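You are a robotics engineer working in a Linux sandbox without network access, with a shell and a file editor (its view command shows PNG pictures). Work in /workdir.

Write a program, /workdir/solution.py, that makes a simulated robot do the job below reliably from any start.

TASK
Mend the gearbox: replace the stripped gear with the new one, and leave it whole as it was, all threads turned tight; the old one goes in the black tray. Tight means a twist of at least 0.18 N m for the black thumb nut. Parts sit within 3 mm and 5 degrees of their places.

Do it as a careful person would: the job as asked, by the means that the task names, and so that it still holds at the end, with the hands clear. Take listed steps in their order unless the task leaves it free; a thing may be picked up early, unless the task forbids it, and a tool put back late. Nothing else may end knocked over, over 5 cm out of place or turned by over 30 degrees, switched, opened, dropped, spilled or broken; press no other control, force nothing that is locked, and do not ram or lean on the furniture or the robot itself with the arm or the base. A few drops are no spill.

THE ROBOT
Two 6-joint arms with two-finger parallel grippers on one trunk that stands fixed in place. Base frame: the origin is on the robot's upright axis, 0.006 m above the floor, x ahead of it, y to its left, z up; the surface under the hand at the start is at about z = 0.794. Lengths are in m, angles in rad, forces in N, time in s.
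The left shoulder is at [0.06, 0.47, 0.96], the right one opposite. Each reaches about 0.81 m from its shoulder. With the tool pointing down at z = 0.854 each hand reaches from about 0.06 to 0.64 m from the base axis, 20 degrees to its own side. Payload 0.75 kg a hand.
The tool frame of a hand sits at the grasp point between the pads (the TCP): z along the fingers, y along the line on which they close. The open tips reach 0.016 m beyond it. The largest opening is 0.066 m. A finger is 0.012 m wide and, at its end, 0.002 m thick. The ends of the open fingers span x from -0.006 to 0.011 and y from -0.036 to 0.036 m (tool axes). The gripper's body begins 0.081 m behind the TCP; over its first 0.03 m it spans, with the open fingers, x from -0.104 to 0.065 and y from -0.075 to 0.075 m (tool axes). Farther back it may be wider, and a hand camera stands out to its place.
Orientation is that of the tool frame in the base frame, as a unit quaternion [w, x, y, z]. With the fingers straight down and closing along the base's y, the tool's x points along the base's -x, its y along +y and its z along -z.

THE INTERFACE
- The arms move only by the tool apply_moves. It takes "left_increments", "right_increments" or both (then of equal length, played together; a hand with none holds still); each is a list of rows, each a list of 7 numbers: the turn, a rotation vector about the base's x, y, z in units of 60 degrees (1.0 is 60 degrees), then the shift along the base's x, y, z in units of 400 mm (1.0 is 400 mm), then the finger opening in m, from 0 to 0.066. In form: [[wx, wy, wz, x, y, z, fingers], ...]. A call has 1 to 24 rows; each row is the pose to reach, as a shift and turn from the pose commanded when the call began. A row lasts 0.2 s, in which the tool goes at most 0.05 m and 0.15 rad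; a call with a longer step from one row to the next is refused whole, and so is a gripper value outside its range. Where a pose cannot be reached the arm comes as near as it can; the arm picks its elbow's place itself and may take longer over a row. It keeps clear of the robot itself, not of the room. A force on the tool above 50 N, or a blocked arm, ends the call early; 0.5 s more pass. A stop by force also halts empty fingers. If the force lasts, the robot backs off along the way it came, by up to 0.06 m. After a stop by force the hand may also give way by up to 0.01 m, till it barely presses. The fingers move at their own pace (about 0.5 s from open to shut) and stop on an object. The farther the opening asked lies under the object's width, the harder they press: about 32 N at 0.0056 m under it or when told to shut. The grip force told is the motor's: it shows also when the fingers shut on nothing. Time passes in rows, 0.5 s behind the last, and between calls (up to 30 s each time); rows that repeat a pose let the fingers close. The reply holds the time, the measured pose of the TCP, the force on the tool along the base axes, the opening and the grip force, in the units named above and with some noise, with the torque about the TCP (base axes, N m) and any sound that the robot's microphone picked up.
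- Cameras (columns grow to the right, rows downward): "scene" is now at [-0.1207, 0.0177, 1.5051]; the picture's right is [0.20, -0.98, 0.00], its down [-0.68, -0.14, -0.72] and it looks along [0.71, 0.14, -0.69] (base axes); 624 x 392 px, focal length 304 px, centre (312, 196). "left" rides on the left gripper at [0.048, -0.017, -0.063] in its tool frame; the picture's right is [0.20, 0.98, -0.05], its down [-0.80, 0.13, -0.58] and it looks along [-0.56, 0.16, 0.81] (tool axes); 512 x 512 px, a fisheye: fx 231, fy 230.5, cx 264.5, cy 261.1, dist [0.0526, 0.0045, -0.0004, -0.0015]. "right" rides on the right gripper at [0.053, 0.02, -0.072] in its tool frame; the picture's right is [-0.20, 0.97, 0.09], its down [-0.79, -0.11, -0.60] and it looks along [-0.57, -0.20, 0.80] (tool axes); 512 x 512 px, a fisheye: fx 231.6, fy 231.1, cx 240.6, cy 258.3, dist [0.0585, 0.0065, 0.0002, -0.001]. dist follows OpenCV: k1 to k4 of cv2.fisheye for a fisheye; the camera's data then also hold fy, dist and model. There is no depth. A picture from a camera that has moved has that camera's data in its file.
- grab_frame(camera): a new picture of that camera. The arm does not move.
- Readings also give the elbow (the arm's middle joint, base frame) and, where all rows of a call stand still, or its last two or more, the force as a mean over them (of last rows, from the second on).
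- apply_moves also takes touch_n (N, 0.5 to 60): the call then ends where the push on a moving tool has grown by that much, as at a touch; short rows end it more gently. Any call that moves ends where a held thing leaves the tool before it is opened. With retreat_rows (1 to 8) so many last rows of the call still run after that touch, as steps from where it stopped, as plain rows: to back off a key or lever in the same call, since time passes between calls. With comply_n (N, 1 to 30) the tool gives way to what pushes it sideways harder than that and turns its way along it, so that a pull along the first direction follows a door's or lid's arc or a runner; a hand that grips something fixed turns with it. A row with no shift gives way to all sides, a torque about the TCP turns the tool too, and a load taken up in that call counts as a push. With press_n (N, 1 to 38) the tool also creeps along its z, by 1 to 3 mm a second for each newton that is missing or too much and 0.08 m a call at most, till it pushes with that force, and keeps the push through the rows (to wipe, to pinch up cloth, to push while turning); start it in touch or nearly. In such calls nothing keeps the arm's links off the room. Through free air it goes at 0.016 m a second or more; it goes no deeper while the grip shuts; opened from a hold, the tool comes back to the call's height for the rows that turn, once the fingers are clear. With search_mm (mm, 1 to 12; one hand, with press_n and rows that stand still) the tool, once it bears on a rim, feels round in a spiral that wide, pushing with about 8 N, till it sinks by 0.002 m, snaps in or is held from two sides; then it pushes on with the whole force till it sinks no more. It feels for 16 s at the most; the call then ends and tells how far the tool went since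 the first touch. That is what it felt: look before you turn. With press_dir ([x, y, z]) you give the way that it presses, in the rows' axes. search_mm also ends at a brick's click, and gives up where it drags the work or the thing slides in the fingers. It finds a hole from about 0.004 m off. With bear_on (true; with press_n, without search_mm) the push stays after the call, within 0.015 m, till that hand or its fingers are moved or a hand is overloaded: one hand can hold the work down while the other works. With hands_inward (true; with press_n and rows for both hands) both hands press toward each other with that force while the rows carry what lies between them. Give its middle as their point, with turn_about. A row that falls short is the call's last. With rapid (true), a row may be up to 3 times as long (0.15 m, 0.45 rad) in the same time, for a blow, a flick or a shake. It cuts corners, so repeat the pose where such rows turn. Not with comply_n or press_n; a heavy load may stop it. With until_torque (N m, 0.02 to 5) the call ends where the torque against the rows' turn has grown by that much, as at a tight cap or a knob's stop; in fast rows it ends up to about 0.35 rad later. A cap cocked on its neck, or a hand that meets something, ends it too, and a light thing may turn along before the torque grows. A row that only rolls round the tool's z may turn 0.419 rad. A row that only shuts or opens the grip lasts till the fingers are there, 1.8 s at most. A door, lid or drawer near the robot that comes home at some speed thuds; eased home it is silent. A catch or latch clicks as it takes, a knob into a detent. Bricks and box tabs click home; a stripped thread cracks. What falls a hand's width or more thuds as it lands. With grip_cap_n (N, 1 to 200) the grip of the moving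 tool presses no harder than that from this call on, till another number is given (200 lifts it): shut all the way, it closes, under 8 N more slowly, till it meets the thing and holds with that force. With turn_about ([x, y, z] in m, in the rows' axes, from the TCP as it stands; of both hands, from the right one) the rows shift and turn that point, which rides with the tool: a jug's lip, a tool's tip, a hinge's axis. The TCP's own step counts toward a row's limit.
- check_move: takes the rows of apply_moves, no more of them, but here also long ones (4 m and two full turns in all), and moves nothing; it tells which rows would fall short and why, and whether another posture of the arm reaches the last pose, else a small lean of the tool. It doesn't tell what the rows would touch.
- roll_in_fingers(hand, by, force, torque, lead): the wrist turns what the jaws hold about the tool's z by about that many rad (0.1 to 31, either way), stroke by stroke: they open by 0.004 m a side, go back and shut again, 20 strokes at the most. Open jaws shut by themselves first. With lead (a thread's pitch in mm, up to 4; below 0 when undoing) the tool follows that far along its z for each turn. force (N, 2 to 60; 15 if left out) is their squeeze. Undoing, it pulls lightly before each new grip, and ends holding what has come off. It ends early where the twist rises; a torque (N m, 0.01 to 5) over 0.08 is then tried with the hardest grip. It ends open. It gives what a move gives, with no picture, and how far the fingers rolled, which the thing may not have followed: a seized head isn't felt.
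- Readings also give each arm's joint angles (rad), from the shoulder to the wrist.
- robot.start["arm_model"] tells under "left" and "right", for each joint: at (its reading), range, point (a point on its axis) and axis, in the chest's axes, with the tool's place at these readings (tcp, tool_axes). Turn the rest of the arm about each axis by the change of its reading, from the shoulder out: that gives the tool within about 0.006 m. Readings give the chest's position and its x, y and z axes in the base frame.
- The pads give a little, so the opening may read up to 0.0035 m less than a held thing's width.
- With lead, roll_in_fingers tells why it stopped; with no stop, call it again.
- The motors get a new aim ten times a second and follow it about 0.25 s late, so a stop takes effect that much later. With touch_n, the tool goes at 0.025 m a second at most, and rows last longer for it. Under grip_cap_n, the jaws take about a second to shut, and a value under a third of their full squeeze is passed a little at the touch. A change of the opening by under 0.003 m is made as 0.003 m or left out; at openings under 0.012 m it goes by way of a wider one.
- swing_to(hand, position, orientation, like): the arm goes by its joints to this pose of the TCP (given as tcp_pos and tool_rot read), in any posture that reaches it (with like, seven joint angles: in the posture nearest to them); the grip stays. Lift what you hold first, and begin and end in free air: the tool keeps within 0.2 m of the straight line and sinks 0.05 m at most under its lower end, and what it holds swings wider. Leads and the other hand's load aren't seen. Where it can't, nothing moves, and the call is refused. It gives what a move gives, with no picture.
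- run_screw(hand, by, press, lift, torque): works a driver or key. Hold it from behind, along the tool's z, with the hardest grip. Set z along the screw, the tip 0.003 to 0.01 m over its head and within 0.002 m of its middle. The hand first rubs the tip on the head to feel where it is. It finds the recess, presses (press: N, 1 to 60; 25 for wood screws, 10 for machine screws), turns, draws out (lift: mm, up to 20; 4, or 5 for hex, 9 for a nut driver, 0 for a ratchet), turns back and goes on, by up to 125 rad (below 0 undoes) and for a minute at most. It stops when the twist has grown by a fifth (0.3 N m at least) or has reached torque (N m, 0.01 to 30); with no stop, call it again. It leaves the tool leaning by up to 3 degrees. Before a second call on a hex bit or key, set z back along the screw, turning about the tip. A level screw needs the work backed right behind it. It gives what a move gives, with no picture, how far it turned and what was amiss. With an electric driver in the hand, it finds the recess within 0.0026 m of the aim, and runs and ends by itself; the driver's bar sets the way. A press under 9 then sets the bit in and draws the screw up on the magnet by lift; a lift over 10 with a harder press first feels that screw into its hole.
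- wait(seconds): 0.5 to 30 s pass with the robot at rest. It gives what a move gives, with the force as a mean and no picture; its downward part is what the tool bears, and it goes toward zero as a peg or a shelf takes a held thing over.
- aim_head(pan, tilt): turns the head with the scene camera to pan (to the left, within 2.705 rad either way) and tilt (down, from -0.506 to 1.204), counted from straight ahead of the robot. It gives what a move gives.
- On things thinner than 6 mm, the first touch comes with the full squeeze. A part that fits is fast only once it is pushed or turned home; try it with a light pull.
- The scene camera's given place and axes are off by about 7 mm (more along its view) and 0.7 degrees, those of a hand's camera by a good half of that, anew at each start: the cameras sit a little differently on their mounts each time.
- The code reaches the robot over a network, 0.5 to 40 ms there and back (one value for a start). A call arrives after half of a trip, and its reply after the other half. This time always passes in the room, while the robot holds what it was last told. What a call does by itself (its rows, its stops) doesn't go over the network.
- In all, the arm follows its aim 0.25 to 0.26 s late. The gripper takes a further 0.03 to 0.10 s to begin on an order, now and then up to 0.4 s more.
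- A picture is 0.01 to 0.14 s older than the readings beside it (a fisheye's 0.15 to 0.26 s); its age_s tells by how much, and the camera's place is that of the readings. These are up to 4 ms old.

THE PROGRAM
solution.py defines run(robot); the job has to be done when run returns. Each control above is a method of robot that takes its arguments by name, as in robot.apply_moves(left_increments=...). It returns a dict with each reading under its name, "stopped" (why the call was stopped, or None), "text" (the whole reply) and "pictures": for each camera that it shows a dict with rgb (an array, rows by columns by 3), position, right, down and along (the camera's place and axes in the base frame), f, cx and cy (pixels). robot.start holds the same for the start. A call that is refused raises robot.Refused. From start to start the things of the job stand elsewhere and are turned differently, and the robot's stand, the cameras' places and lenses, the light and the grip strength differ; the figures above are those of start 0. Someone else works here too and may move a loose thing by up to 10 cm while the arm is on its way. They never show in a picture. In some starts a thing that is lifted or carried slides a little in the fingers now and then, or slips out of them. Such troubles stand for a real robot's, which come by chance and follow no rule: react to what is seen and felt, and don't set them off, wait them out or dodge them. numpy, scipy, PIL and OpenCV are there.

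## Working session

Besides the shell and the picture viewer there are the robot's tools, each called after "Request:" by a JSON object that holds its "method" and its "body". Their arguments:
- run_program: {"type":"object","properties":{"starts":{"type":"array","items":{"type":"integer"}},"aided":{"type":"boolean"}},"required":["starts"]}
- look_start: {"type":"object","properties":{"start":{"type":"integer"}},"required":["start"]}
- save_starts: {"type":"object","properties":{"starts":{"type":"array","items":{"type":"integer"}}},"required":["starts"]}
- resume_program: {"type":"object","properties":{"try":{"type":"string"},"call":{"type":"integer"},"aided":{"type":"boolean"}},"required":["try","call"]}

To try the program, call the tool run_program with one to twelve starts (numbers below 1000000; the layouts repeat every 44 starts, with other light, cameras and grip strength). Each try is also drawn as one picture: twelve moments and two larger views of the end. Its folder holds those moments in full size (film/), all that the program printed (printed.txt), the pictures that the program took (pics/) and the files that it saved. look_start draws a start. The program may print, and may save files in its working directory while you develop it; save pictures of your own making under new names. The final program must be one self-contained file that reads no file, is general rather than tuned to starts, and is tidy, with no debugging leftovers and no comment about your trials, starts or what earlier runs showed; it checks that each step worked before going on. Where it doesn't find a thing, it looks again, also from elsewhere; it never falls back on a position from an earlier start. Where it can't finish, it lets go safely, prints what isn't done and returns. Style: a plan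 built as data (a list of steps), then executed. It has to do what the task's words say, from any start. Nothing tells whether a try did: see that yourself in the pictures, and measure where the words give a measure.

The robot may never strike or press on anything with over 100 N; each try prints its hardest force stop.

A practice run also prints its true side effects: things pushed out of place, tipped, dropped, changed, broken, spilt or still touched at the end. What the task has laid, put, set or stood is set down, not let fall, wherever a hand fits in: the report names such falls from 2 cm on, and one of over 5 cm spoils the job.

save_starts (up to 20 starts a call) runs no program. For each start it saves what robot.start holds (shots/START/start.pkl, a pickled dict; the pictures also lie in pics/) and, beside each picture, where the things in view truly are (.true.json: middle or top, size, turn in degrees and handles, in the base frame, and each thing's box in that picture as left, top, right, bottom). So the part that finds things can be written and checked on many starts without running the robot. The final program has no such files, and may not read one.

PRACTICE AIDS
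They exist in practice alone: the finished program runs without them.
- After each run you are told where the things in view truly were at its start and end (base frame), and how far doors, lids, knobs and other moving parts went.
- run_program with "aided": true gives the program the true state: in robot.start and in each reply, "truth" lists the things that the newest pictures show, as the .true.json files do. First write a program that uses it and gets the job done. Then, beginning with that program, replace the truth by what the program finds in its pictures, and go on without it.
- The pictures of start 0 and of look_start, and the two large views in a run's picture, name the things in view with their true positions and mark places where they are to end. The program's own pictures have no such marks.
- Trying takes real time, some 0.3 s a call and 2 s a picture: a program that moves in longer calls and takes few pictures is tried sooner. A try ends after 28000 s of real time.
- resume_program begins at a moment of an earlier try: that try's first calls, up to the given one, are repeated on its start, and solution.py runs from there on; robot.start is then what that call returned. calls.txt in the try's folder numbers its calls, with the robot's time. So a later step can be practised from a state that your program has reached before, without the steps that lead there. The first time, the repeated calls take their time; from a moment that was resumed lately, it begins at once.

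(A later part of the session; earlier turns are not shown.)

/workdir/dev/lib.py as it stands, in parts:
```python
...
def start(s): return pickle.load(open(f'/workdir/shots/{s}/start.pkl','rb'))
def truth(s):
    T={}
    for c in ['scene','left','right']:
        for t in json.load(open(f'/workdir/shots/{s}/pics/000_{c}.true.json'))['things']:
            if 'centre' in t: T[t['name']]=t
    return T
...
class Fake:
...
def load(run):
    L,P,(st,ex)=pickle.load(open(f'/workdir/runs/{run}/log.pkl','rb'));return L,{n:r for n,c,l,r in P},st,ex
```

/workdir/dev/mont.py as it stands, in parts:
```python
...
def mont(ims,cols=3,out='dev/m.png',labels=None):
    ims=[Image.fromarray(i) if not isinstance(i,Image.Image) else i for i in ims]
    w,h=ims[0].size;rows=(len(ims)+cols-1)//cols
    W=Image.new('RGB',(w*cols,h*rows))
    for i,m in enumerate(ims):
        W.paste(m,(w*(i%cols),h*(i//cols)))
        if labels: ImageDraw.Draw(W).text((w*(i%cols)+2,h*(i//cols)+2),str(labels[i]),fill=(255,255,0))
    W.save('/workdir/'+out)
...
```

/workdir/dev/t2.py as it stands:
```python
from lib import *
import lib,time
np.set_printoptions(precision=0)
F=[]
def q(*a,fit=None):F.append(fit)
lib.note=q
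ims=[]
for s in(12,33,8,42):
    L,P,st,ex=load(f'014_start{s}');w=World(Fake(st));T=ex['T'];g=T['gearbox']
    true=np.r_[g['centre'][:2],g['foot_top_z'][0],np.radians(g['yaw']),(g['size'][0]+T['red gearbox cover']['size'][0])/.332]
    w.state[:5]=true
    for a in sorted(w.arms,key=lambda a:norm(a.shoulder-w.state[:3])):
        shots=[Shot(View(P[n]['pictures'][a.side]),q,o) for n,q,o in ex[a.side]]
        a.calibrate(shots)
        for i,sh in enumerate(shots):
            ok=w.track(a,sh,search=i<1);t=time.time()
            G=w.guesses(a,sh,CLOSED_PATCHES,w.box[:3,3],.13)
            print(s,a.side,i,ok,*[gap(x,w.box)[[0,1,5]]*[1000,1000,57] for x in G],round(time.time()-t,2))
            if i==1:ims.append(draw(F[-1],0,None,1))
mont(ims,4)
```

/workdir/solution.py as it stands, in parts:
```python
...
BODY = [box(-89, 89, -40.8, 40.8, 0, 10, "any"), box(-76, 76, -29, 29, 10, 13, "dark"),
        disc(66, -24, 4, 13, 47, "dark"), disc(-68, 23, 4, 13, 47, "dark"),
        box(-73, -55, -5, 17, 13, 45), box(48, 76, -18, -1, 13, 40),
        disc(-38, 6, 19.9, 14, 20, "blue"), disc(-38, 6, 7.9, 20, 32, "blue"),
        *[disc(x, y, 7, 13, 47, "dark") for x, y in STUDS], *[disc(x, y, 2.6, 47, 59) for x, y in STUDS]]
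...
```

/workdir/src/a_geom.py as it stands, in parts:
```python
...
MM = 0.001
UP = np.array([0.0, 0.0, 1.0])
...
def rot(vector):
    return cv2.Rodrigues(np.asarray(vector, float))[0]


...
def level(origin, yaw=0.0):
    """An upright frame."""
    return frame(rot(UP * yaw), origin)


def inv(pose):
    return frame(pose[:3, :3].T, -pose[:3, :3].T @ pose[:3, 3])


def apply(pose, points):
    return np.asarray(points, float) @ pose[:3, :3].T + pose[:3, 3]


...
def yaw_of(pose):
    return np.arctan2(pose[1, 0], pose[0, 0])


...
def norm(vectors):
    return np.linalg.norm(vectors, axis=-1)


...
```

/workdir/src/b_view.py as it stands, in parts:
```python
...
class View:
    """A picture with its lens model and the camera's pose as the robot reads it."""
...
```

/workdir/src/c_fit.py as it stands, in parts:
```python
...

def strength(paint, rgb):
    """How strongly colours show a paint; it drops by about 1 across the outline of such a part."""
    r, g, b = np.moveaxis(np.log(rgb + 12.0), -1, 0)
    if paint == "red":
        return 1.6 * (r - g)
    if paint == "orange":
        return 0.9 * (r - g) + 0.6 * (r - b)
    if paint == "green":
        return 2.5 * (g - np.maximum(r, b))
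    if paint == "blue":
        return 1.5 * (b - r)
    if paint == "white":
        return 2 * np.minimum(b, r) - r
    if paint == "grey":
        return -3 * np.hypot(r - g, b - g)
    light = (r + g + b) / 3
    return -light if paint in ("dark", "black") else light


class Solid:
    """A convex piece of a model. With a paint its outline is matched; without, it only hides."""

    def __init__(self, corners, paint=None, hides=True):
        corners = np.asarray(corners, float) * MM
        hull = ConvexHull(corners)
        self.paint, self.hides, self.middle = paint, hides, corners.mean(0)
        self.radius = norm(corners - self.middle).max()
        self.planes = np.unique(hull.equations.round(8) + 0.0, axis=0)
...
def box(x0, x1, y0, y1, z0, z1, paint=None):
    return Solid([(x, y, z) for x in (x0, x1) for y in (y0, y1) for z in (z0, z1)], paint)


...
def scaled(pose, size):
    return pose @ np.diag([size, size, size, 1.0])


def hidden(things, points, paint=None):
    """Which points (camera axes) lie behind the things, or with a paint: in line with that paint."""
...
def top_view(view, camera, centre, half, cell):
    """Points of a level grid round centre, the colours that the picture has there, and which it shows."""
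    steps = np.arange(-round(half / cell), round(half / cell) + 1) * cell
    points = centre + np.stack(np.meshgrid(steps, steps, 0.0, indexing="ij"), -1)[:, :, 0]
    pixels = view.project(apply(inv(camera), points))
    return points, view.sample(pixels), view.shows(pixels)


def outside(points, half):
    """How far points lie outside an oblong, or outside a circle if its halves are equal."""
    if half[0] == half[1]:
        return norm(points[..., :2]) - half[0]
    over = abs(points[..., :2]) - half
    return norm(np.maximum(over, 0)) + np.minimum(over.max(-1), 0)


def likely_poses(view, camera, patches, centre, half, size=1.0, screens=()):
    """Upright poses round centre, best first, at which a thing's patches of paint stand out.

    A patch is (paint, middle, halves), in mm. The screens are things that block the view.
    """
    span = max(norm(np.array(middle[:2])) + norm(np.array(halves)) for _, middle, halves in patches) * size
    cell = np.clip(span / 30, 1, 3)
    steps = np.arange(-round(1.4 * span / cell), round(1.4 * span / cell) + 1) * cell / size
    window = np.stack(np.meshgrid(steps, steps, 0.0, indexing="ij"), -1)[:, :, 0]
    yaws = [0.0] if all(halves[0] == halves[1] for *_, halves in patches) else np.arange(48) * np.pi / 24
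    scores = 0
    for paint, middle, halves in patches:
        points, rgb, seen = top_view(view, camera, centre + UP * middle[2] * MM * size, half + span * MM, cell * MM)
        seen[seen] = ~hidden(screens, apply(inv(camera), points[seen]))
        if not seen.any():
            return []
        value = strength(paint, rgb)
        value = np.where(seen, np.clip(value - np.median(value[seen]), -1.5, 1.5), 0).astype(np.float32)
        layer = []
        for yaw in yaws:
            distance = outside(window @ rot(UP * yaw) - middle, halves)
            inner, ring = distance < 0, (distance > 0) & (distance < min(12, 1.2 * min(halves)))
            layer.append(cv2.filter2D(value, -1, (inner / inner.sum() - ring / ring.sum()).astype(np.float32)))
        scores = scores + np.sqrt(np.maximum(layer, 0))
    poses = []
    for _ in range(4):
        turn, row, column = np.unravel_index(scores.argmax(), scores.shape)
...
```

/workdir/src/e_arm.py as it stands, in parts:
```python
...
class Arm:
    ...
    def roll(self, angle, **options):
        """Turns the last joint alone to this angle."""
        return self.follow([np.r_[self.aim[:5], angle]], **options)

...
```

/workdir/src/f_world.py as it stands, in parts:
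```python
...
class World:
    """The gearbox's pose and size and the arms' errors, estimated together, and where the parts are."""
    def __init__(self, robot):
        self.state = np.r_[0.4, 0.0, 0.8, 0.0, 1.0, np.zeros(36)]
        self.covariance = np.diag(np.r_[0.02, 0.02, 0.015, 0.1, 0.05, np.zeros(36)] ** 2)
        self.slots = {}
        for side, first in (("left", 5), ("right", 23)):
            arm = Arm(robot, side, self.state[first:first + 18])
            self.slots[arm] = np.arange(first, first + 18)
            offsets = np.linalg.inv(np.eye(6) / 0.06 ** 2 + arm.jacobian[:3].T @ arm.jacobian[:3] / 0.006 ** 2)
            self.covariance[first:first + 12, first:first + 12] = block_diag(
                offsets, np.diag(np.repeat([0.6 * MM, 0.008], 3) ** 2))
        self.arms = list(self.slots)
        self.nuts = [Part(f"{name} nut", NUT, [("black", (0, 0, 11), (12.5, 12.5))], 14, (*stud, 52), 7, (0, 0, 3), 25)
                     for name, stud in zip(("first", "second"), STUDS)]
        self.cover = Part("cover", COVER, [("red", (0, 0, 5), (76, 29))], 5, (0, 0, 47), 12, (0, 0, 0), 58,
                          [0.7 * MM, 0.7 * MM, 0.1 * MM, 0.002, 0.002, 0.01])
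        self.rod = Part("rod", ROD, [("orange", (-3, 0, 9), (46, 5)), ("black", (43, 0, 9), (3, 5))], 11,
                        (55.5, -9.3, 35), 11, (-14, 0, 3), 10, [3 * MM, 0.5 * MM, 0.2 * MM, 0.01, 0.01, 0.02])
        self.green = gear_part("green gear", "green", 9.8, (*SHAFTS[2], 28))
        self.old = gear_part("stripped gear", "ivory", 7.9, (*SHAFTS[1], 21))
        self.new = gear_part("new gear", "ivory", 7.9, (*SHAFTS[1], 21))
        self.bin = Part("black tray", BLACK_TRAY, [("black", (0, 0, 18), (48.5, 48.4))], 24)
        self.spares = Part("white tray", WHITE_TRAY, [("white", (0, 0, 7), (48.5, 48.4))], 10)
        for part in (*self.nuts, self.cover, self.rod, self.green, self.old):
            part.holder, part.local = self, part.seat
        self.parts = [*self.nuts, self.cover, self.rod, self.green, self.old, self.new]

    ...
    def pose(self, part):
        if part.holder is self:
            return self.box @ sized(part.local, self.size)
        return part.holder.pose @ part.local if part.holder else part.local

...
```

View /workdir/dev/m.png

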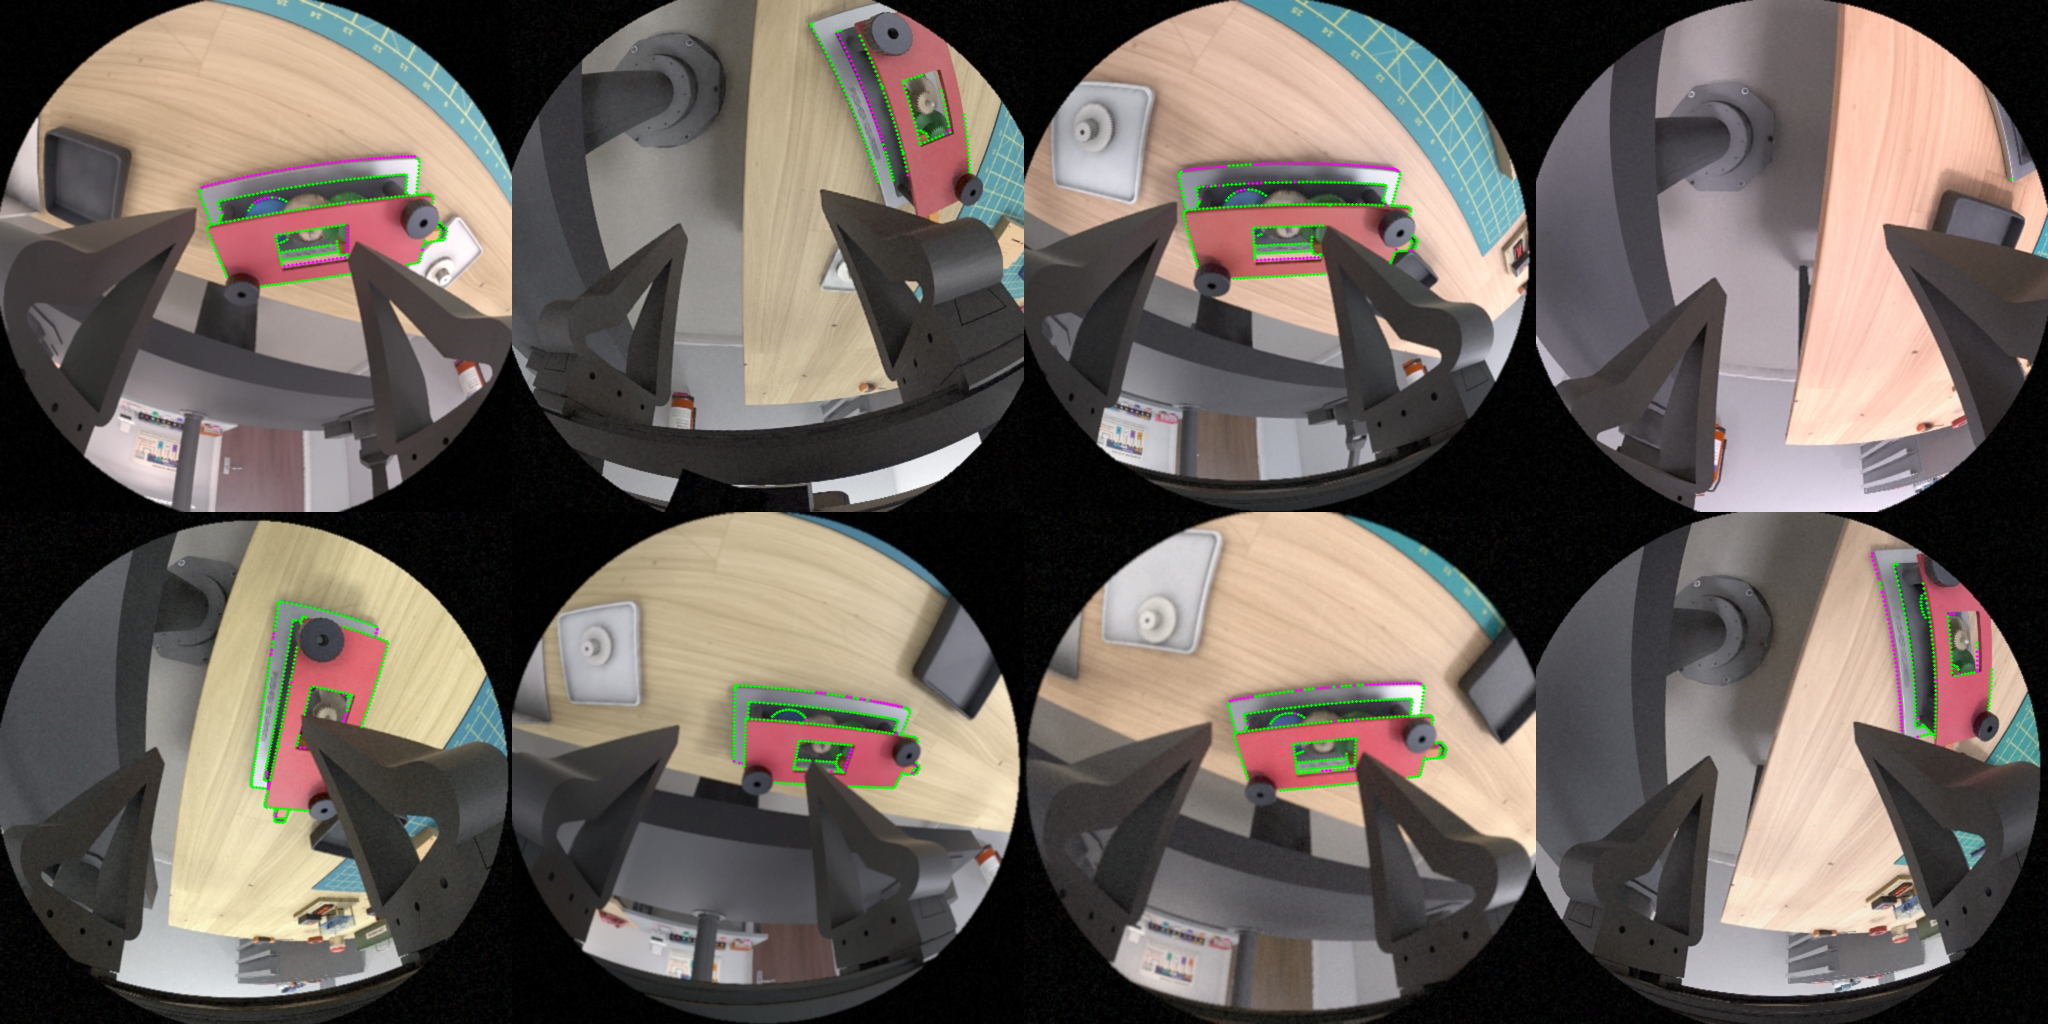

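```bash
cd /workdir && python3 - <<'E'
p='src/c_fit.py';s=open(p).read()
a=s.index('def strength(');b=s.index('class Solid')
s=s[:a]+'''def strength(paint, rgb):
    """How strongly colours show a paint: above 0 on it, and about 1 less beside it."""
    r, g, b = np.moveaxis(np.log(rgb + 12.0), -1, 0)
    if paint == "red":
        return 1.6 * (r - g) - 0.65
    if paint == "orange":
        return 0.9 * (r - g) + 0.6 * (r - b) - 0.7
    if paint == "green":
        return 2.5 * (g - np.maximum(r, b)) - 0.25
    if paint == "blue":
        return 2.5 * (b - np.maximum(r, g)) - 0.35
    if paint == "grey":
        return 0.75 - 3 * np.hypot(r - g, b - g)
    light = 2 * np.minimum(b, r) - r if paint == "white" else (r + g + b) / 3
    light = light - np.percentile(light, 60)
    return -light if paint in ("dark", "black") else light


'''+s[b:]
s=s.replace('''        value = strength(paint, rgb)
        value = np.where(seen, np.clip(value - np.median(value[seen]), -1.5, 1.5), 0).astype(np.float32)
''','''        value = np.zeros(seen.shape, np.float32)
        value[seen] = np.clip(strength(paint, rgb[seen]), -0.6 if paint in ("black", "ivory") else 0, 1.2)
''')
open(p,'w').write(s)
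E
cd dev && python3 t2.py | cut -c1-44 | paste - - - -
cat > t3.py <<'E'
from lib import *
import lib,time
np.set_printoptions(precision=0)
ims=[]
def scenes():
    for s in(12,33,8,42):
        L,P,st,ex=load(f'014_start{s}');yield s,[r for r in P.values() if 'scene' in r['pictures']][0]['pictures']['scene'],ex['T']
    for s in range(44): yield s,start(s)['pictures']['scene'],truth(s)
w=World(Fake(start(0)))
for s,pic,T in scenes():
    v=View(pic);o=[]
    for n,pt in(('gearbox',CLOSED_PATCHES),('black tray',w.bin.patches),('white spares tray',w.spares.patches)):
        G=likely_poses(v,v.pose,pt,np.array([.45,0,.8]),.42)
        if n in T:
            d=[norm((g[:3,3]-T[n]['centre'])[:2]) for g in G];o.append(f'{np.argmax(np.array(d)<.04) if min(d)<.04 else "-"}:{min(d)*1000:.0f}')
        else:o.append('?')
    print(s,*o,end=' | ',flush=True)
    ims.append(top_view(v,v.pose,np.array([.5,0,.8]),.5,.004)[1][::-1,::-1][25:-25].astype('uint8'))
mont(ims[:42],7)
E
python3 t3.py
```

```text
12 left 0 True [-3.  0.  3.] [  -3.    3. -1	12 left 1 True [3. 3. 2.] [   0.    6. -177.	12 left 2 True [  -9.    6. -176.] [-6.  3. 	12 left 3 True [-3. -3.  3.] [  -6.    0. -1
12 right 0 True [  -3.  -21. -161.] [  0. -2	12 right 1 True [-3.  0. 18.] [  -9.    3. -	12 right 2 True [-51.  12. 145.] [-51.   6. 	12 right 3 True [-12. -39.  34.] [ -18.  -39
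33 left 0 True [ -3.   3. 177.] [ 0.  0. -2.	33 left 1 True [0. 6. 6.] [  -3.    9. -173.	33 left 2 True [-12.   9. 178.] [-9.  6. -1.	33 left 3 True [-3.  0. -1.] [ -3.   3. 178.
33 right 0 True [-6. -3. -8.] [ -9.   0. 171	33 right 1 False [-225. -102. -172.] [-222. 	33 right 2 True [-174. -183.   -8.] [-177. -	33 right 3 True [  6.   3. -23.] [  3.   6. 
8 right 0 True [-3.  0.  3.] [  -3.    0. -1	8 right 1 True [-3.  0. -2.] [ -3.   3. 177.	8 right 2 True [0. 0. 3.] [   0.    0. -176.	8 right 3 True [   0.   -3. -177.] [ 0. -6. 
8 left 0 True [  -6.   15. -177.] [-3.  9.  	8 left 1 True [3. 3. 1.] [   3.    3. -178.]	8 left 2 True [  -3.    3. -178.] [-105.  12	8 left 3 True [-6.  0. -7.] [ -6.   0. 172.]
42 left 0 True [-3.  3. -4.] [ -6.   6. 175.	42 left 1 True [  3.   3. 176.] [ 6.  3. -3.	42 left 2 True [-3.  0. -4.] [ -6.   3. 175.	42 left 3 True [-3. -3. -3.] [ -3.   0. 176.
42 right 0 True [-3. -3. -4.] [ -6.   0. 176	42 right 1 True [-18.  -9.  19.] [ -21.   -6	42 right 2 True [-21. -24. 153.] [-21. -27. 	42 right 3 True [-6. -9.  4.] [  -6.   -6. -
12 0:32 -:190 0:32 | 33 0:5 0:17 0:9 | 8 0:14 3:15 0:10 | 42 0:20 -:311 0:12 | 0 0:2 -:780 0:9 | 1 0:24 -:495 0:19 | 2 0:15 -:308 0:10 | 3 0:10 -:729 0:25 | 4 0:30 -:268 0:12 | 5 0:7 -:349 0:7 | 6 0:18 -:443 0:5 | 7 0:8 -:367 0:16 | 8 0:14 -:337 0:8 | 9 0:11 -:440 0:8 | 10 0:19 0:39 0:29 | 11 0:20 -:785 0:9 | 12 0:35 -:748 0:32 | 13 0:20 0:24 0:17 | 14 0:10 0:17 0:18 | 15 0:26 0:29 0:14 | 16 0:22 -:460 0:13 | 17 0:7 0:6 0:6 | 18 0:26 0:30 0:22 | 19 0:17 0:16 0:8 | 20 0:2 0:5 0:8 | 21 0:32 2:32 0:28 | 22 0:12 2:12 0:4 | 23 0:11 0:26 2:19 | 24 0:1 0:6 0:6 | 25 0:5 -:432 0:7 | 26 0:12 -:423 0:1 | 27 0:5 -:330 0:10 | 28 0:7 -:699 0:11 | 29 0:34 3:34 0:30 | 30 0:6 0:7 0:2 | 31 0:14 -:314 0:13 | 32 0:12 -:812 0:18 | 33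 0:5 2:23 0:9 | 34 0:5 3:29 0:15 | 35 0:5 0:5 0:11 | 36 0:17 -:451 0:25 | 37 0:5 0:6 0:4 | 38 0:29 -:826 0:9 | 39 0:11 0:11 0:9 | 40 0:9 -:295 0:9 | 41 0:21 0:17 0:10 | 42 0:23 -:478 0:14 | 43 0:9 -:424 0:5 | 
```

View /workdir/dev/m.png

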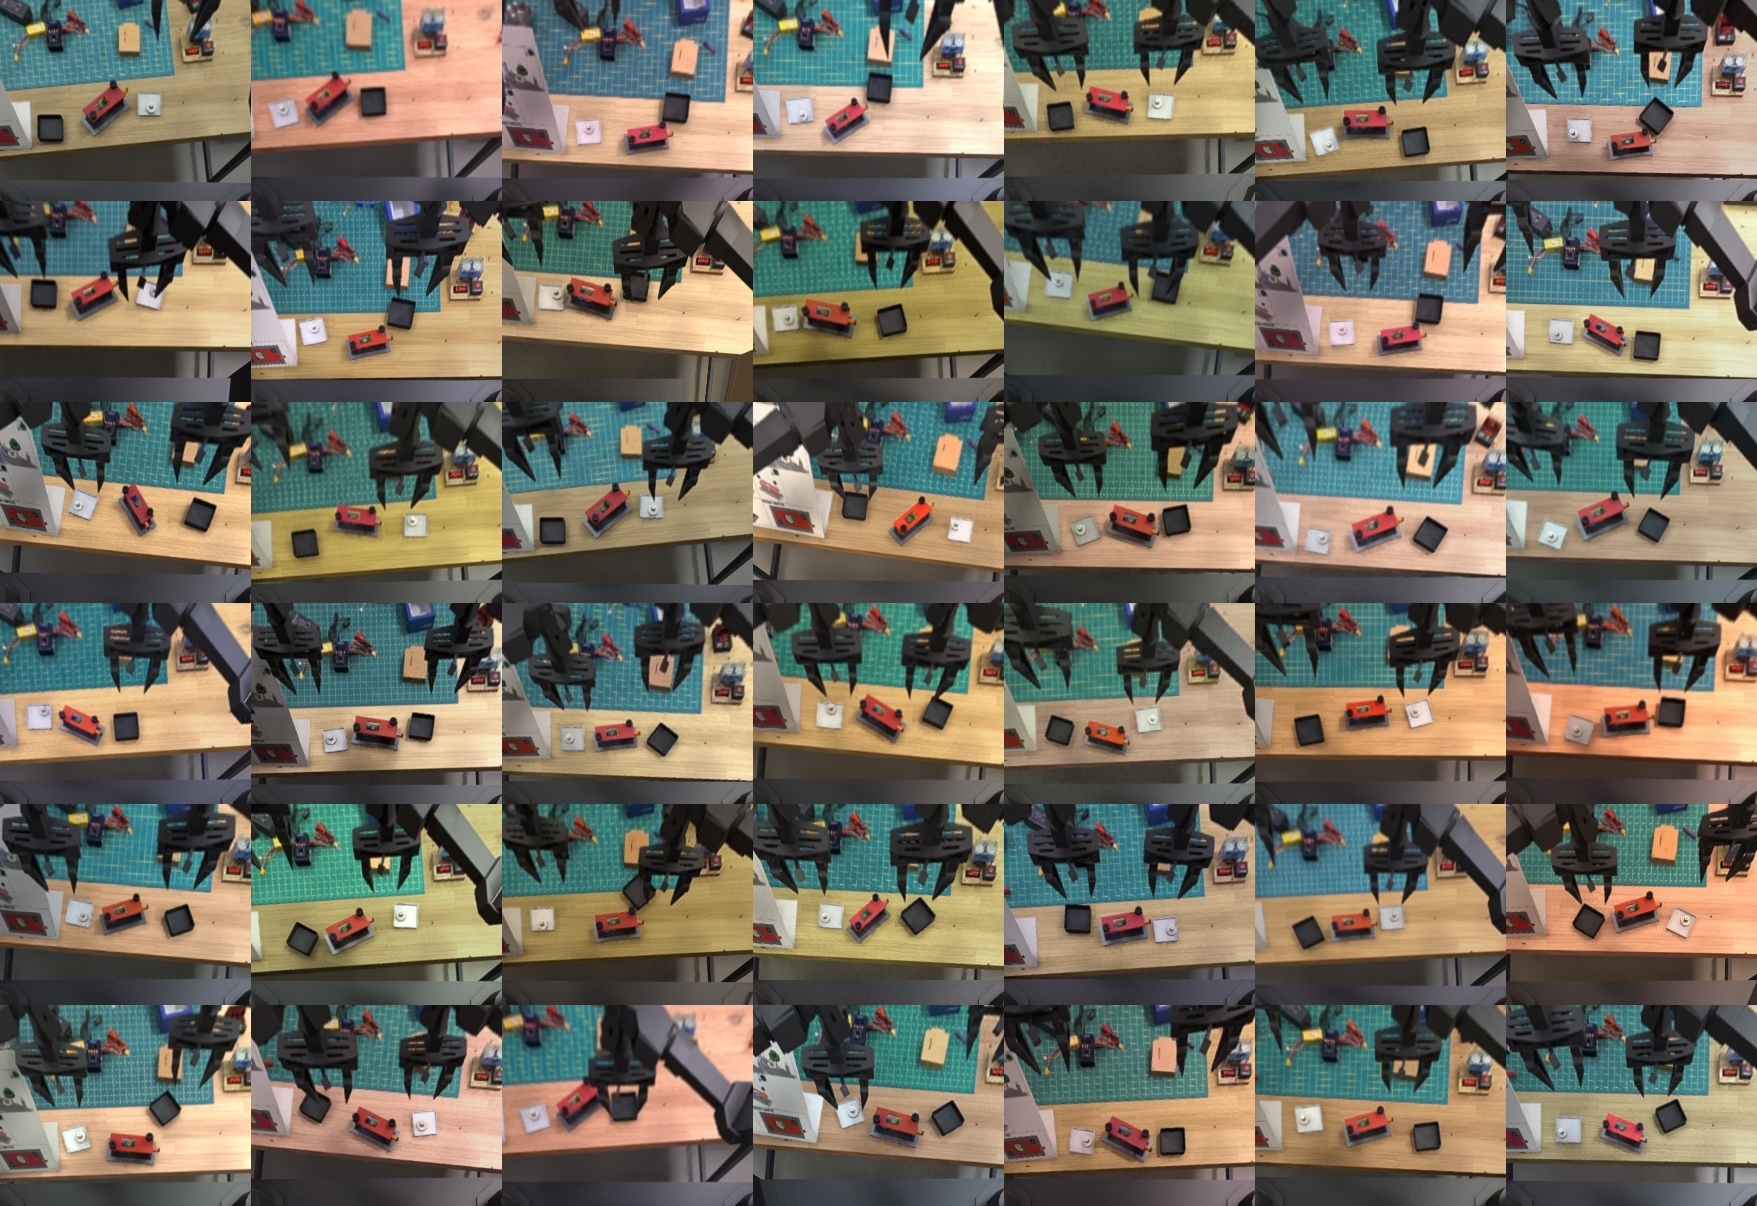

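```bash
cd /workdir && python3 - <<'E'
p='src/c_fit.py';s=open(p).read()
a=s.index('def strength(');b=s.index('class Solid')
s=s[:a]+'''def strength(paint, rgb):
    """How strongly colours show a paint; it drops by about 1 across the outline of such a part."""
    r, g, b = np.moveaxis(np.log(rgb + 12.0), -1, 0)
    if paint == "red":
        return 1.6 * (r - g)
    if paint == "orange":
        return 0.9 * (r - g) + 0.6 * (r - b)
    if paint == "green":
        return 2.5 * (g - np.maximum(r, b))
    if paint == "blue":
        return 2.5 * (b - np.maximum(r, g))
    if paint == "grey":
        return -3 * np.hypot(r - g, b - g)
    if paint == "white":
        return 2 * np.minimum(b, r) - r
    light = (r + g + b) / 3
    return -light if paint in ("dark", "black") else light


'''+s[b:]
s=s.replace('''        value = np.zeros(seen.shape, np.float32)
        value[seen] = np.clip(strength(paint, rgb[seen]), -0.6 if paint in ("black", "ivory") else 0, 1.2)
''','''        value = strength(paint, rgb).astype(np.float32)
        value[~seen] = np.median(value[seen])
        wider = np.ones([2 * round((1.5 * min(halves) + 2) * size / cell) + 1] * 2, np.uint8)
        value = np.minimum(cv2.morphologyEx(value, cv2.MORPH_TOPHAT, wider), 1.5) * seen
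''')
open(p,'w').write(s)
E
cat > src/g_bench.py <<'E'
class Bench:
    """A map of the bench from an overview: where its bare top is, and where something may stand."""

    CELL, HALF = 4 * MM, 0.6

    def __init__(self, view, camera, world):
        self.eye = camera[:3, 3]
        self.points, rgb, seen = top_view(view, camera, world.box[:3, 3], self.HALF, self.CELL)
        things = [(BODY, world.box)] + [(part.solids, world.pose(part)) for part in world.parts + world.trays
                                        if part.local is not None]
        things = [(solids, scaled(inv(camera) @ pose, world.size)) for solids, pose in things]
        known = hidden(things, apply(inv(camera), self.points.reshape(-1, 3))).reshape(seen.shape)
        known = ndimage.binary_dilation(known, iterations=3)
        r, g, b = np.moveaxis(np.log(cv2.medianBlur(rgb, 3) + 12.0), -1, 0)
        tone = np.dstack([r - g, g - b, 0.15 * g])
        tone -= np.median(tone[ndimage.binary_dilation(known, iterations=6) & ~known], 0)
        bare = seen & ~known & (norm(tone * [1.5, 1, 1]) < 0.2)
        mat = seen & ~known & ndimage.binary_closing(tone[..., 0] < -0.25, iterations=2)
        bare |= known & (ndimage.distance_transform_edt(~bare) < ndimage.distance_transform_edt(~mat))
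        clutter = ndimage.binary_opening(~(bare | mat | known), iterations=3)
        bare = ndimage.binary_opening(ndimage.binary_closing(bare, iterations=2), iterations=3)
        regions = ndimage.label(bare)[0]
        bare = regions == np.bincount(regions[known & bare], minlength=2)[1:].argmax() + 1
        bare &= np.roll(bare, 5, 0)  # the front face looks like the top
        self.from_clutter, self.from_edge = self.depth(~clutter), self.depth(bare)

    def depth(self, mask):
        return (ndimage.distance_transform_edt(mask) - ndimage.distance_transform_edt(~mask)) * self.CELL

    def lookup(self, grid, points):
        cells = np.clip(np.rint((points - self.points[0, 0]) / self.CELL).astype(int), 0, len(grid) - 1)
        return grid[cells[..., 0], cells[..., 1]]

    def inside(self, points):
        """How far points lie within the bare top."""
        return self.lookup(self.from_edge, points)

    def room(self, points):
        """How far points are from unknown things: those leave the top hidden both below and behind."""
        rays = points - self.eye
        behind = self.eye + rays * (self.points[0, 0, 2] - self.eye[2]) / rays[..., 2:]
        return np.maximum(self.lookup(self.from_clutter, points), self.lookup(self.from_clutter, behind))


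E
python3 - <<'E'
p='/workdir/src/f_world.py';s=open(p).read()
s=s.replace('''        self.parts = [*self.nuts''','''        self.trays = [self.bin, self.spares]
        self.parts = [*self.nuts''')
open(p,'w').write(s)
E
cd dev; python3 - <<'E'
s=open('t3.py').read()
s=s.replace("        if n in T:","        R[n]=G[0] if n not in T else min(G,key=lambda g:norm(g[:3,3]-T[n]['centre']))\n        if n in T:").replace("o=[]","o=[];R={}")
s=s[:s.index("    ims.append")]+'''    w.state[:4]=*R['gearbox'][:3,3],yaw_of(R['gearbox']);w.bin.local=R['black tray'];w.spares.local=R['white spares tray']
    B=Bench(v,v.pose,w);im=top_view(v,v.pose,w.box[:3,3],.6,.004)[1]
    im[B.from_edge>0]=im[B.from_edge>0]*.5+[0,120,0];im[B.from_clutter<0]=im[B.from_clutter<0]*.5+[120,0,60]
    ims.append(im[::-1,::-1][60:-100,25:-25].astype('uint8'))
mont(ims,7)
'''
open('t3.py','w').write(s)
E
python3 t3.py;  python3 t2.py | cut -c1-34 | paste - - - -
```

```text
12 0:32 -:191 0:32 | 33 0:3 0:17 0:9 | 8 0:14 3:15 2:10 | 42 0:20 -:300 -:237 | 0 0:2 3:2 0:9 | 1 0:24 -:319 0:19 | 2 -:406 -:497 -:292 | 3 0:10 -:729 -:414 | 4 0:21 -:268 0:12 | 5 0:29 -:459 3:9 | 6 0:21 -:443 0:5 | 7 0:8 -:367 -:705 | 8 0:14 -:421 -:293 | 9 0:11 -:440 0:8 | 10 0:17 0:34 0:29 | 11 0:20 3:24 0:9 | 12 0:35 3:29 -:351 | 13 0:21 2:25 0:15 | 14 2:10 0:18 -:642 | 15 0:9 3:29 -:432 | 16 -:159 -:460 0:13 | 17 0:7 0:6 0:6 | 18 0:26 0:30 0:20 | 19 0:15 0:16 0:8 | 20 0:17 0:2 0:8 | 21 0:29 2:32 -:90 | 22 0:12 2:12 0:4 | 23 0:11 0:22 2:17 | 24 0:1 0:6 0:6 | 25 0:5 -:432 0:8 | 26 0:12 -:256 0:1 | 27 0:5 -:330 0:10 | 28 2:7 -:316 2:11 | 29 0:34 3:34 0:35 | 30 0:6 0:7 2:2 | 31 0:14 2:17 0:13 | 32 0:12 -:811 2:18 | 33 0:5 0:26 0:9 | 34 0:7 -:314 -:375 | 35 0:3 0:5 0:11 | 36 0:16 -:312 0:25 | 37 0:5 0:6 0:4 | 38 0:31 -:826 0:9 | 39 0:21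 2:11 -:164 | 40 0:30 -:295 2:11 | 41 0:20 0:16 -:331 | 42 0:23 -:480 -:574 | 43 0:8 -:424 -:719 | 12 left 0 True [  -6.    6. -177.]	12 left 1 True [6. 3. 2.] [   3.  	12 left 2 True [  -9.    6. -176.]	12 left 3 True [-3.  0.  3.] [  -6
12 right 0 True [-3. -6. -4.] [  -	12 right 1 True [  -9.    3. -161.	12 right 2 True [-51.  12. 145.] [	12 right 3 True [  42.  -48. -131.
33 left 0 True [ -6.   3. 177.] [-	33 left 1 True [   0.   12. -173.]	33 left 2 True [12. 30. 28.] [   9	33 left 3 True [-3.  0. -1.] [ -6.
33 right 0 True [-9. -6. -8.] [ -9	33 right 1 False [-159. -120. -150	33 right 2 True [-198. -186.   -1.	33 right 3 True [ 75. -15. -98.] [
8 right 0 True [  -3.    0. -176.]	8 right 1 True [-3.  3. -3.] [ -6.	8 right 2 True [0. 0. 3.] [   0.  	8 right 3 True [   0.   -3. -177.]
8 left 0 True [-3.  6.  2.] [  -3.	8 left 1 True [  3.   0. 173.] [6.	8 left 2 True [0. 0. 1.] [  -3.   	8 left 3 True [-6.  9.  0.] [  -6.
42 left 0 True [-3.  3. -4.] [ -6.	42 left 1 True [ 6.  6. -3.] [  3.	42 left 2 True [-3.  0. -4.] [ -6.	42 left 3 True [-3.  0. -3.] [ -6.
42 right 0 True [-3. -3. -4.] [ -6	42 right 1 True [ -18.   -6. -168.	42 right 2 True [-24. -12. 153.] [	42 right 3 True [  -9.   -9. -167.
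```

View /workdir/dev/m.png

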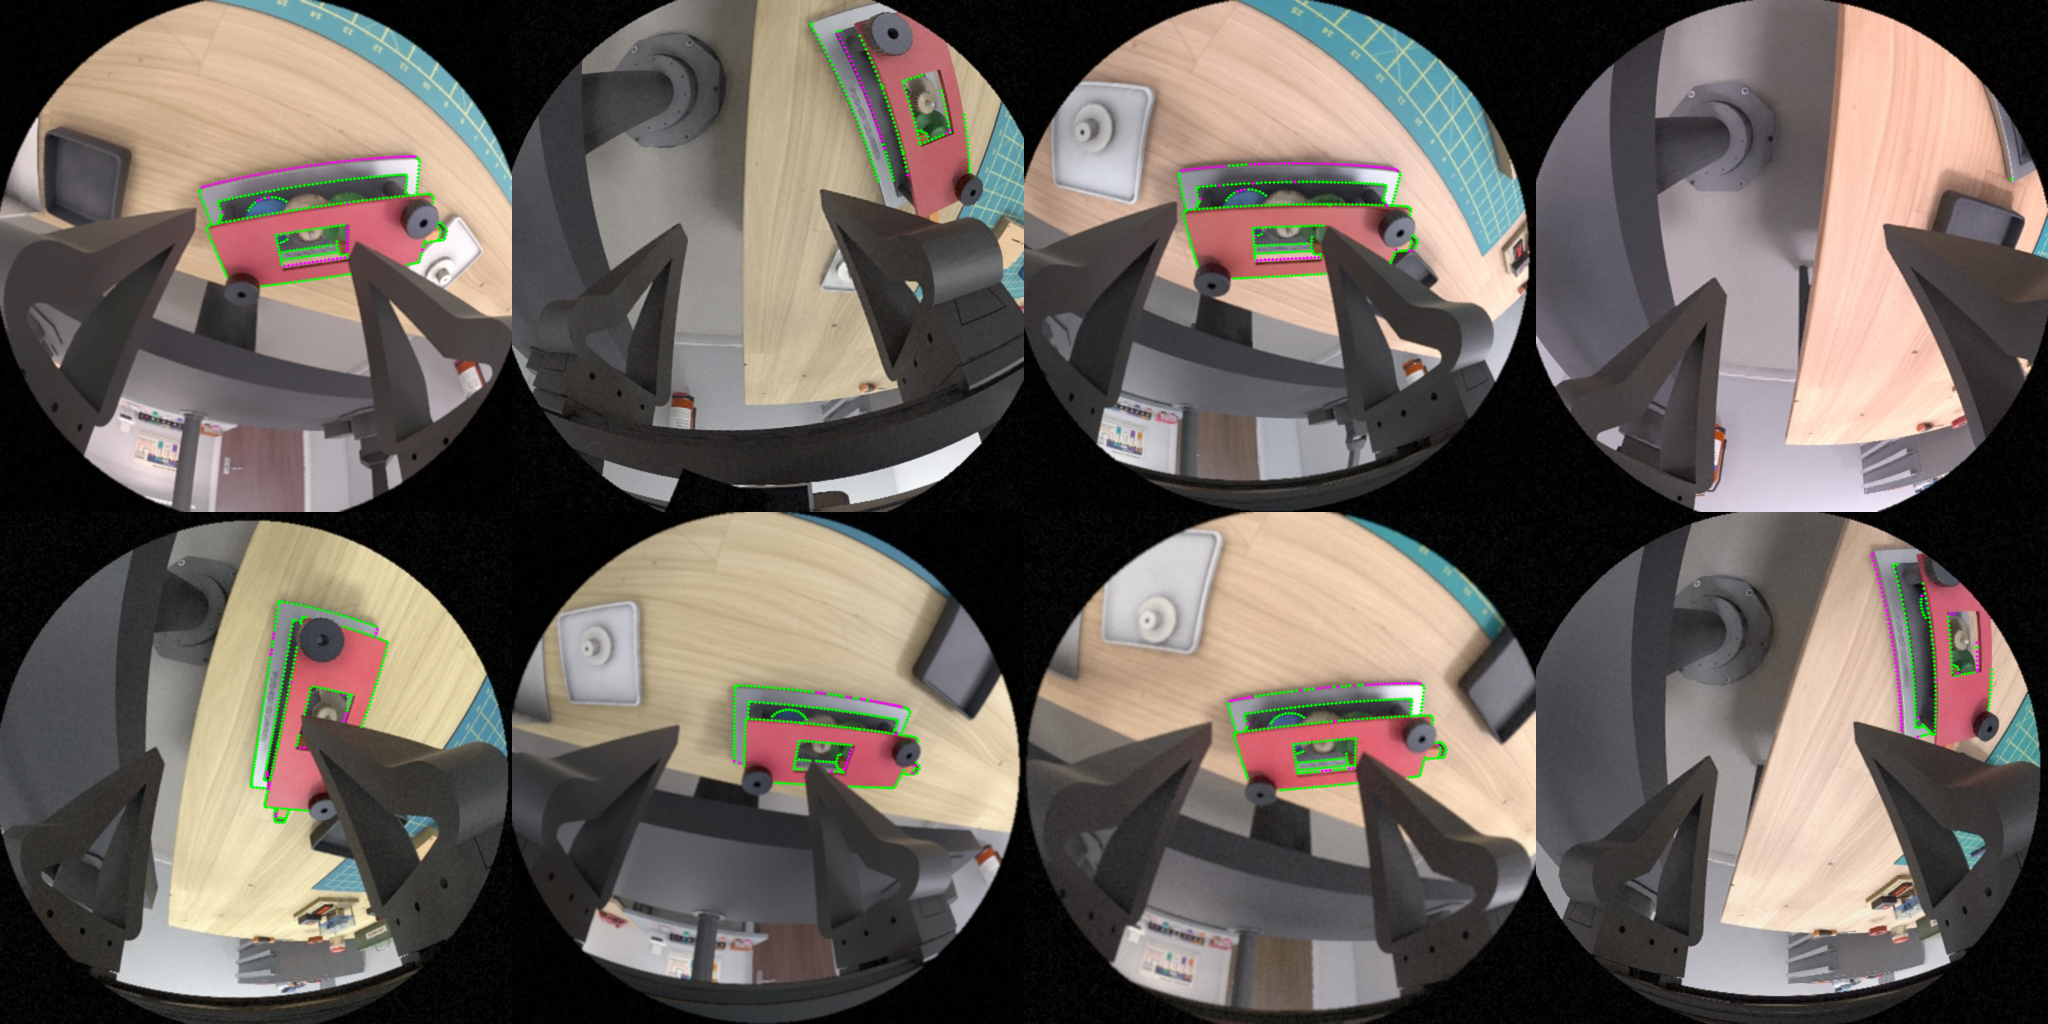

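```bash
cd /workdir && python3 - <<'E'
p='src/c_fit.py';s=open(p).read()
a=s.index('def strength(');b=s.index('class Solid')
s=s[:a]+'''def strength(paint, rgb):
    """How strongly colours show a paint: above 0 on it, and about 1 less beside it."""
    r, g, b = np.moveaxis(np.log(rgb + 12.0), -1, 0)
    if paint == "red":
        return 1.6 * (r - g) - 0.65
    if paint == "orange":
        return 0.9 * (r - g) + 0.6 * (r - b) - 0.7
    if paint == "green":
        return 2.5 * (g - np.maximum(r, b)) - 0.25
    if paint == "blue":
        return 2.5 * (b - np.maximum(r, g)) - 0.35
    if paint == "grey":
        return 0.75 - 3 * np.hypot(r - g, b - g)
    light = 2 * np.minimum(b, r) - r if paint == "white" else (r + g + b) / 3
    light = light - np.percentile(light, 70)
    return -light if paint in ("dark", "black") else light


'''+s[b:]
a=s.index('def likely_poses(')
s=s[:a]+'''def likely_poses(view, camera, patches, centre, radius, size=1.0, screens=()):
    """Upright poses round centre, best first, at which a thing's patches of paint stand out.

    A patch is (paint, middle, halves), in mm. The screens are things that block the view.
    """
    span = max(np.hypot(*middle[:2]) + np.hypot(*halves) for _, middle, halves in patches) * size
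    cell = np.clip(span / 20, 1, 4)
    steps = np.arange(-round(1.4 * span / cell), round(1.4 * span / cell) + 1) * cell / size
    window = np.stack(np.meshgrid(steps, steps, 0.0, indexing="ij"), -1)[:, :, 0]
    yaws = np.arange(1 if all(halves[0] == halves[1] for *_, halves in patches) else 48) * np.pi / 24
    scores, layers = 0, []
    for paint, middle, halves in patches:
        points, rgb, seen = top_view(view, camera, centre + UP * middle[2] * MM * size, radius + span * MM, cell * MM)
        seen[seen] = ~hidden(screens, apply(inv(camera), points[seen]))
        if not seen.any():
            return []
        value = np.full(seen.shape, np.nan, np.float32)
        value[seen] = np.clip(strength(paint, rgb[seen]), -0.5 if paint in ("white", "ivory") else 0, 1.2)
        distances = [outside(window @ rot(UP * yaw) - middle, halves) for yaw in yaws]
        masks = [(d < 0, (d > 0) & (d < min(12, 1.2 * min(halves)))) for d in distances]
        contrast = [cv2.filter2D(np.nan_to_num(value), -1, inner / inner.sum() - ring / ring.sum())
                    for inner, ring in masks]
        scores = scores + np.sqrt(np.maximum(contrast, 0)) * (norm((points - centre)[..., :2]) < radius)
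        layers.append((np.pad(value, len(steps) // 2, constant_values=np.nan), masks))
    ranked = []
    for _ in range(10):
        turn, row, column = np.unravel_index(scores.argmax(), scores.shape)
        merit = scores.max()
        for value, masks in layers:
            inner, ring = (value[row:row + len(steps), column:column + len(steps)][mask] for mask in masks[turn])
            if min(np.isfinite(inner).mean(), np.isfinite(ring).mean()) > 0.4:
                merit += np.sqrt(max(np.nanpercentile(inner, 30) - np.nanpercentile(ring, 75), 0))
        ranked.append((merit, level((*points[row, column, :2], centre[2]), yaws[turn])))
        scores[:, norm(points - points[row, column]) < 0.7 * span * MM] = 0
    return [pose for merit, pose in sorted(ranked, key=lambda pair: -pair[0]) if merit > 0.3]


'''
open(p,'w').write(s)
E
cd dev; python3 t2.py | cut -c1-34 | paste - - - -; python3 t3.py
```

```text
12 left 0 True [  -4.    4. -177.]	12 left 1 True [   0.    8. -177.]	12 left 2 True [  -8.    8. -176.]	12 left 3 True [  -4.    0. -176.]
12 right 0 True [  0. -24.  18.] [	12 right 1 True [  -8.    4. -161.	12 right 2 True [-52.  12. 145.] [	12 right 3 True [ 40.  20. -56.] [
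33 left 0 True [ -4.   4. 177.] [-	33 left 1 True [  -4.    8. -173.]	33 left 2 True [-12.   8.  -1.] [-	33 left 3 True [-4.  0. -1.] [ -8.
33 right 0 True [-8. -4. -8.] [  1	33 right 1 False [ -28. -124. -143	33 right 2 True [-116.  -12.  156.	33 right 3 True [  12. -116.  103.
8 right 0 True [  -4.    0. -176.]	8 right 1 True [-4.  0. -3.] [ -72	8 right 2 True [0. 0. 3.] [-40. -7	8 right 3 True [   0.    0. -177.]
8 left 0 True [  -4.   12. -178.] 	8 left 1 True [   4.    4. -178.] 	8 left 2 True [0. 4. 1.] [-64.  12	8 left 3 True [ -4.   0. 173.] [-5
42 left 0 True [-4.  4. -4.] [-108	42 left 1 True [0. 4. 4.] [ 52. -4	42 left 2 True [-4.  0. -4.] [ 20.	42 left 3 True [-4.  0. -3.] [ 20.
42 right 0 True [-4. -4. -4.] [-84	42 right 1 True [  40.  -48. -138.	42 right 2 True [-24. -12. 153.] [	42 right 3 True [ -8. -12.   4.] [
12 0:35 2:26 0:33 | 33 0:6 0:5 0:9 | 8 0:13 1:14 0:9 | 42 0:20 0:32 0:12 | 0 0:5 0:3 0:9 | 1 0:21 6:23 0:18 | 2 0:16 4:6 0:9 | 3 0:16 0:23 0:24 | 4 0:33 -:41 0:13 | 5 0:6 4:26 0:9 | 6 0:20 8:17 0:4 | 7 0:11 2:3 0:16 | 8 0:13 1:14 0:9 | 9 0:9 1:12 0:9 | 10 0:18 1:14 0:31 | 11 0:23 0:24 0:11 | 12 -:46 0:29 0:33 | 13 0:22 0:24 0:14 | 14 0:12 1:11 0:17 | 15 0:28 0:20 0:15 | 16 0:23 0:20 0:12 | 17 0:8 0:5 0:6 | 18 0:27 0:32 0:23 | 19 0:16 0:17 0:7 | 20 0:2 1:3 0:9 | 21 0:32 0:34 0:25 | 22 0:10 2:12 0:4 | 23 0:13 1:22 0:17 | 24 0:2 1:4 0:7 | 25 0:5 5:8 0:7 | 26 0:13 -:94 0:1 | 27 0:6 2:24 0:11 | 28 0:10 2:27 0:11 | 29 0:35 0:32 0:25 | 30 0:5 0:7 0:3 | 31 0:17 0:18 0:13 | 32 0:12 0:19 0:19 | 33 0:6 4:21 0:9 | 34 0:8 2:23 0:15 | 35 0:3 1:4 0:11 | 36 0:19 -:261 0:24 | 37 0:4 1:6 0:5 | 38 0:30 5:15 0:11 | 39 0:12 0:13 0:10 | 40 0:12 0:15 0:11 | 41 0:34 0:17 0:10 | 42 0:24 0:22 0:15 | 43 1:21 0:9 0:6 | 
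```

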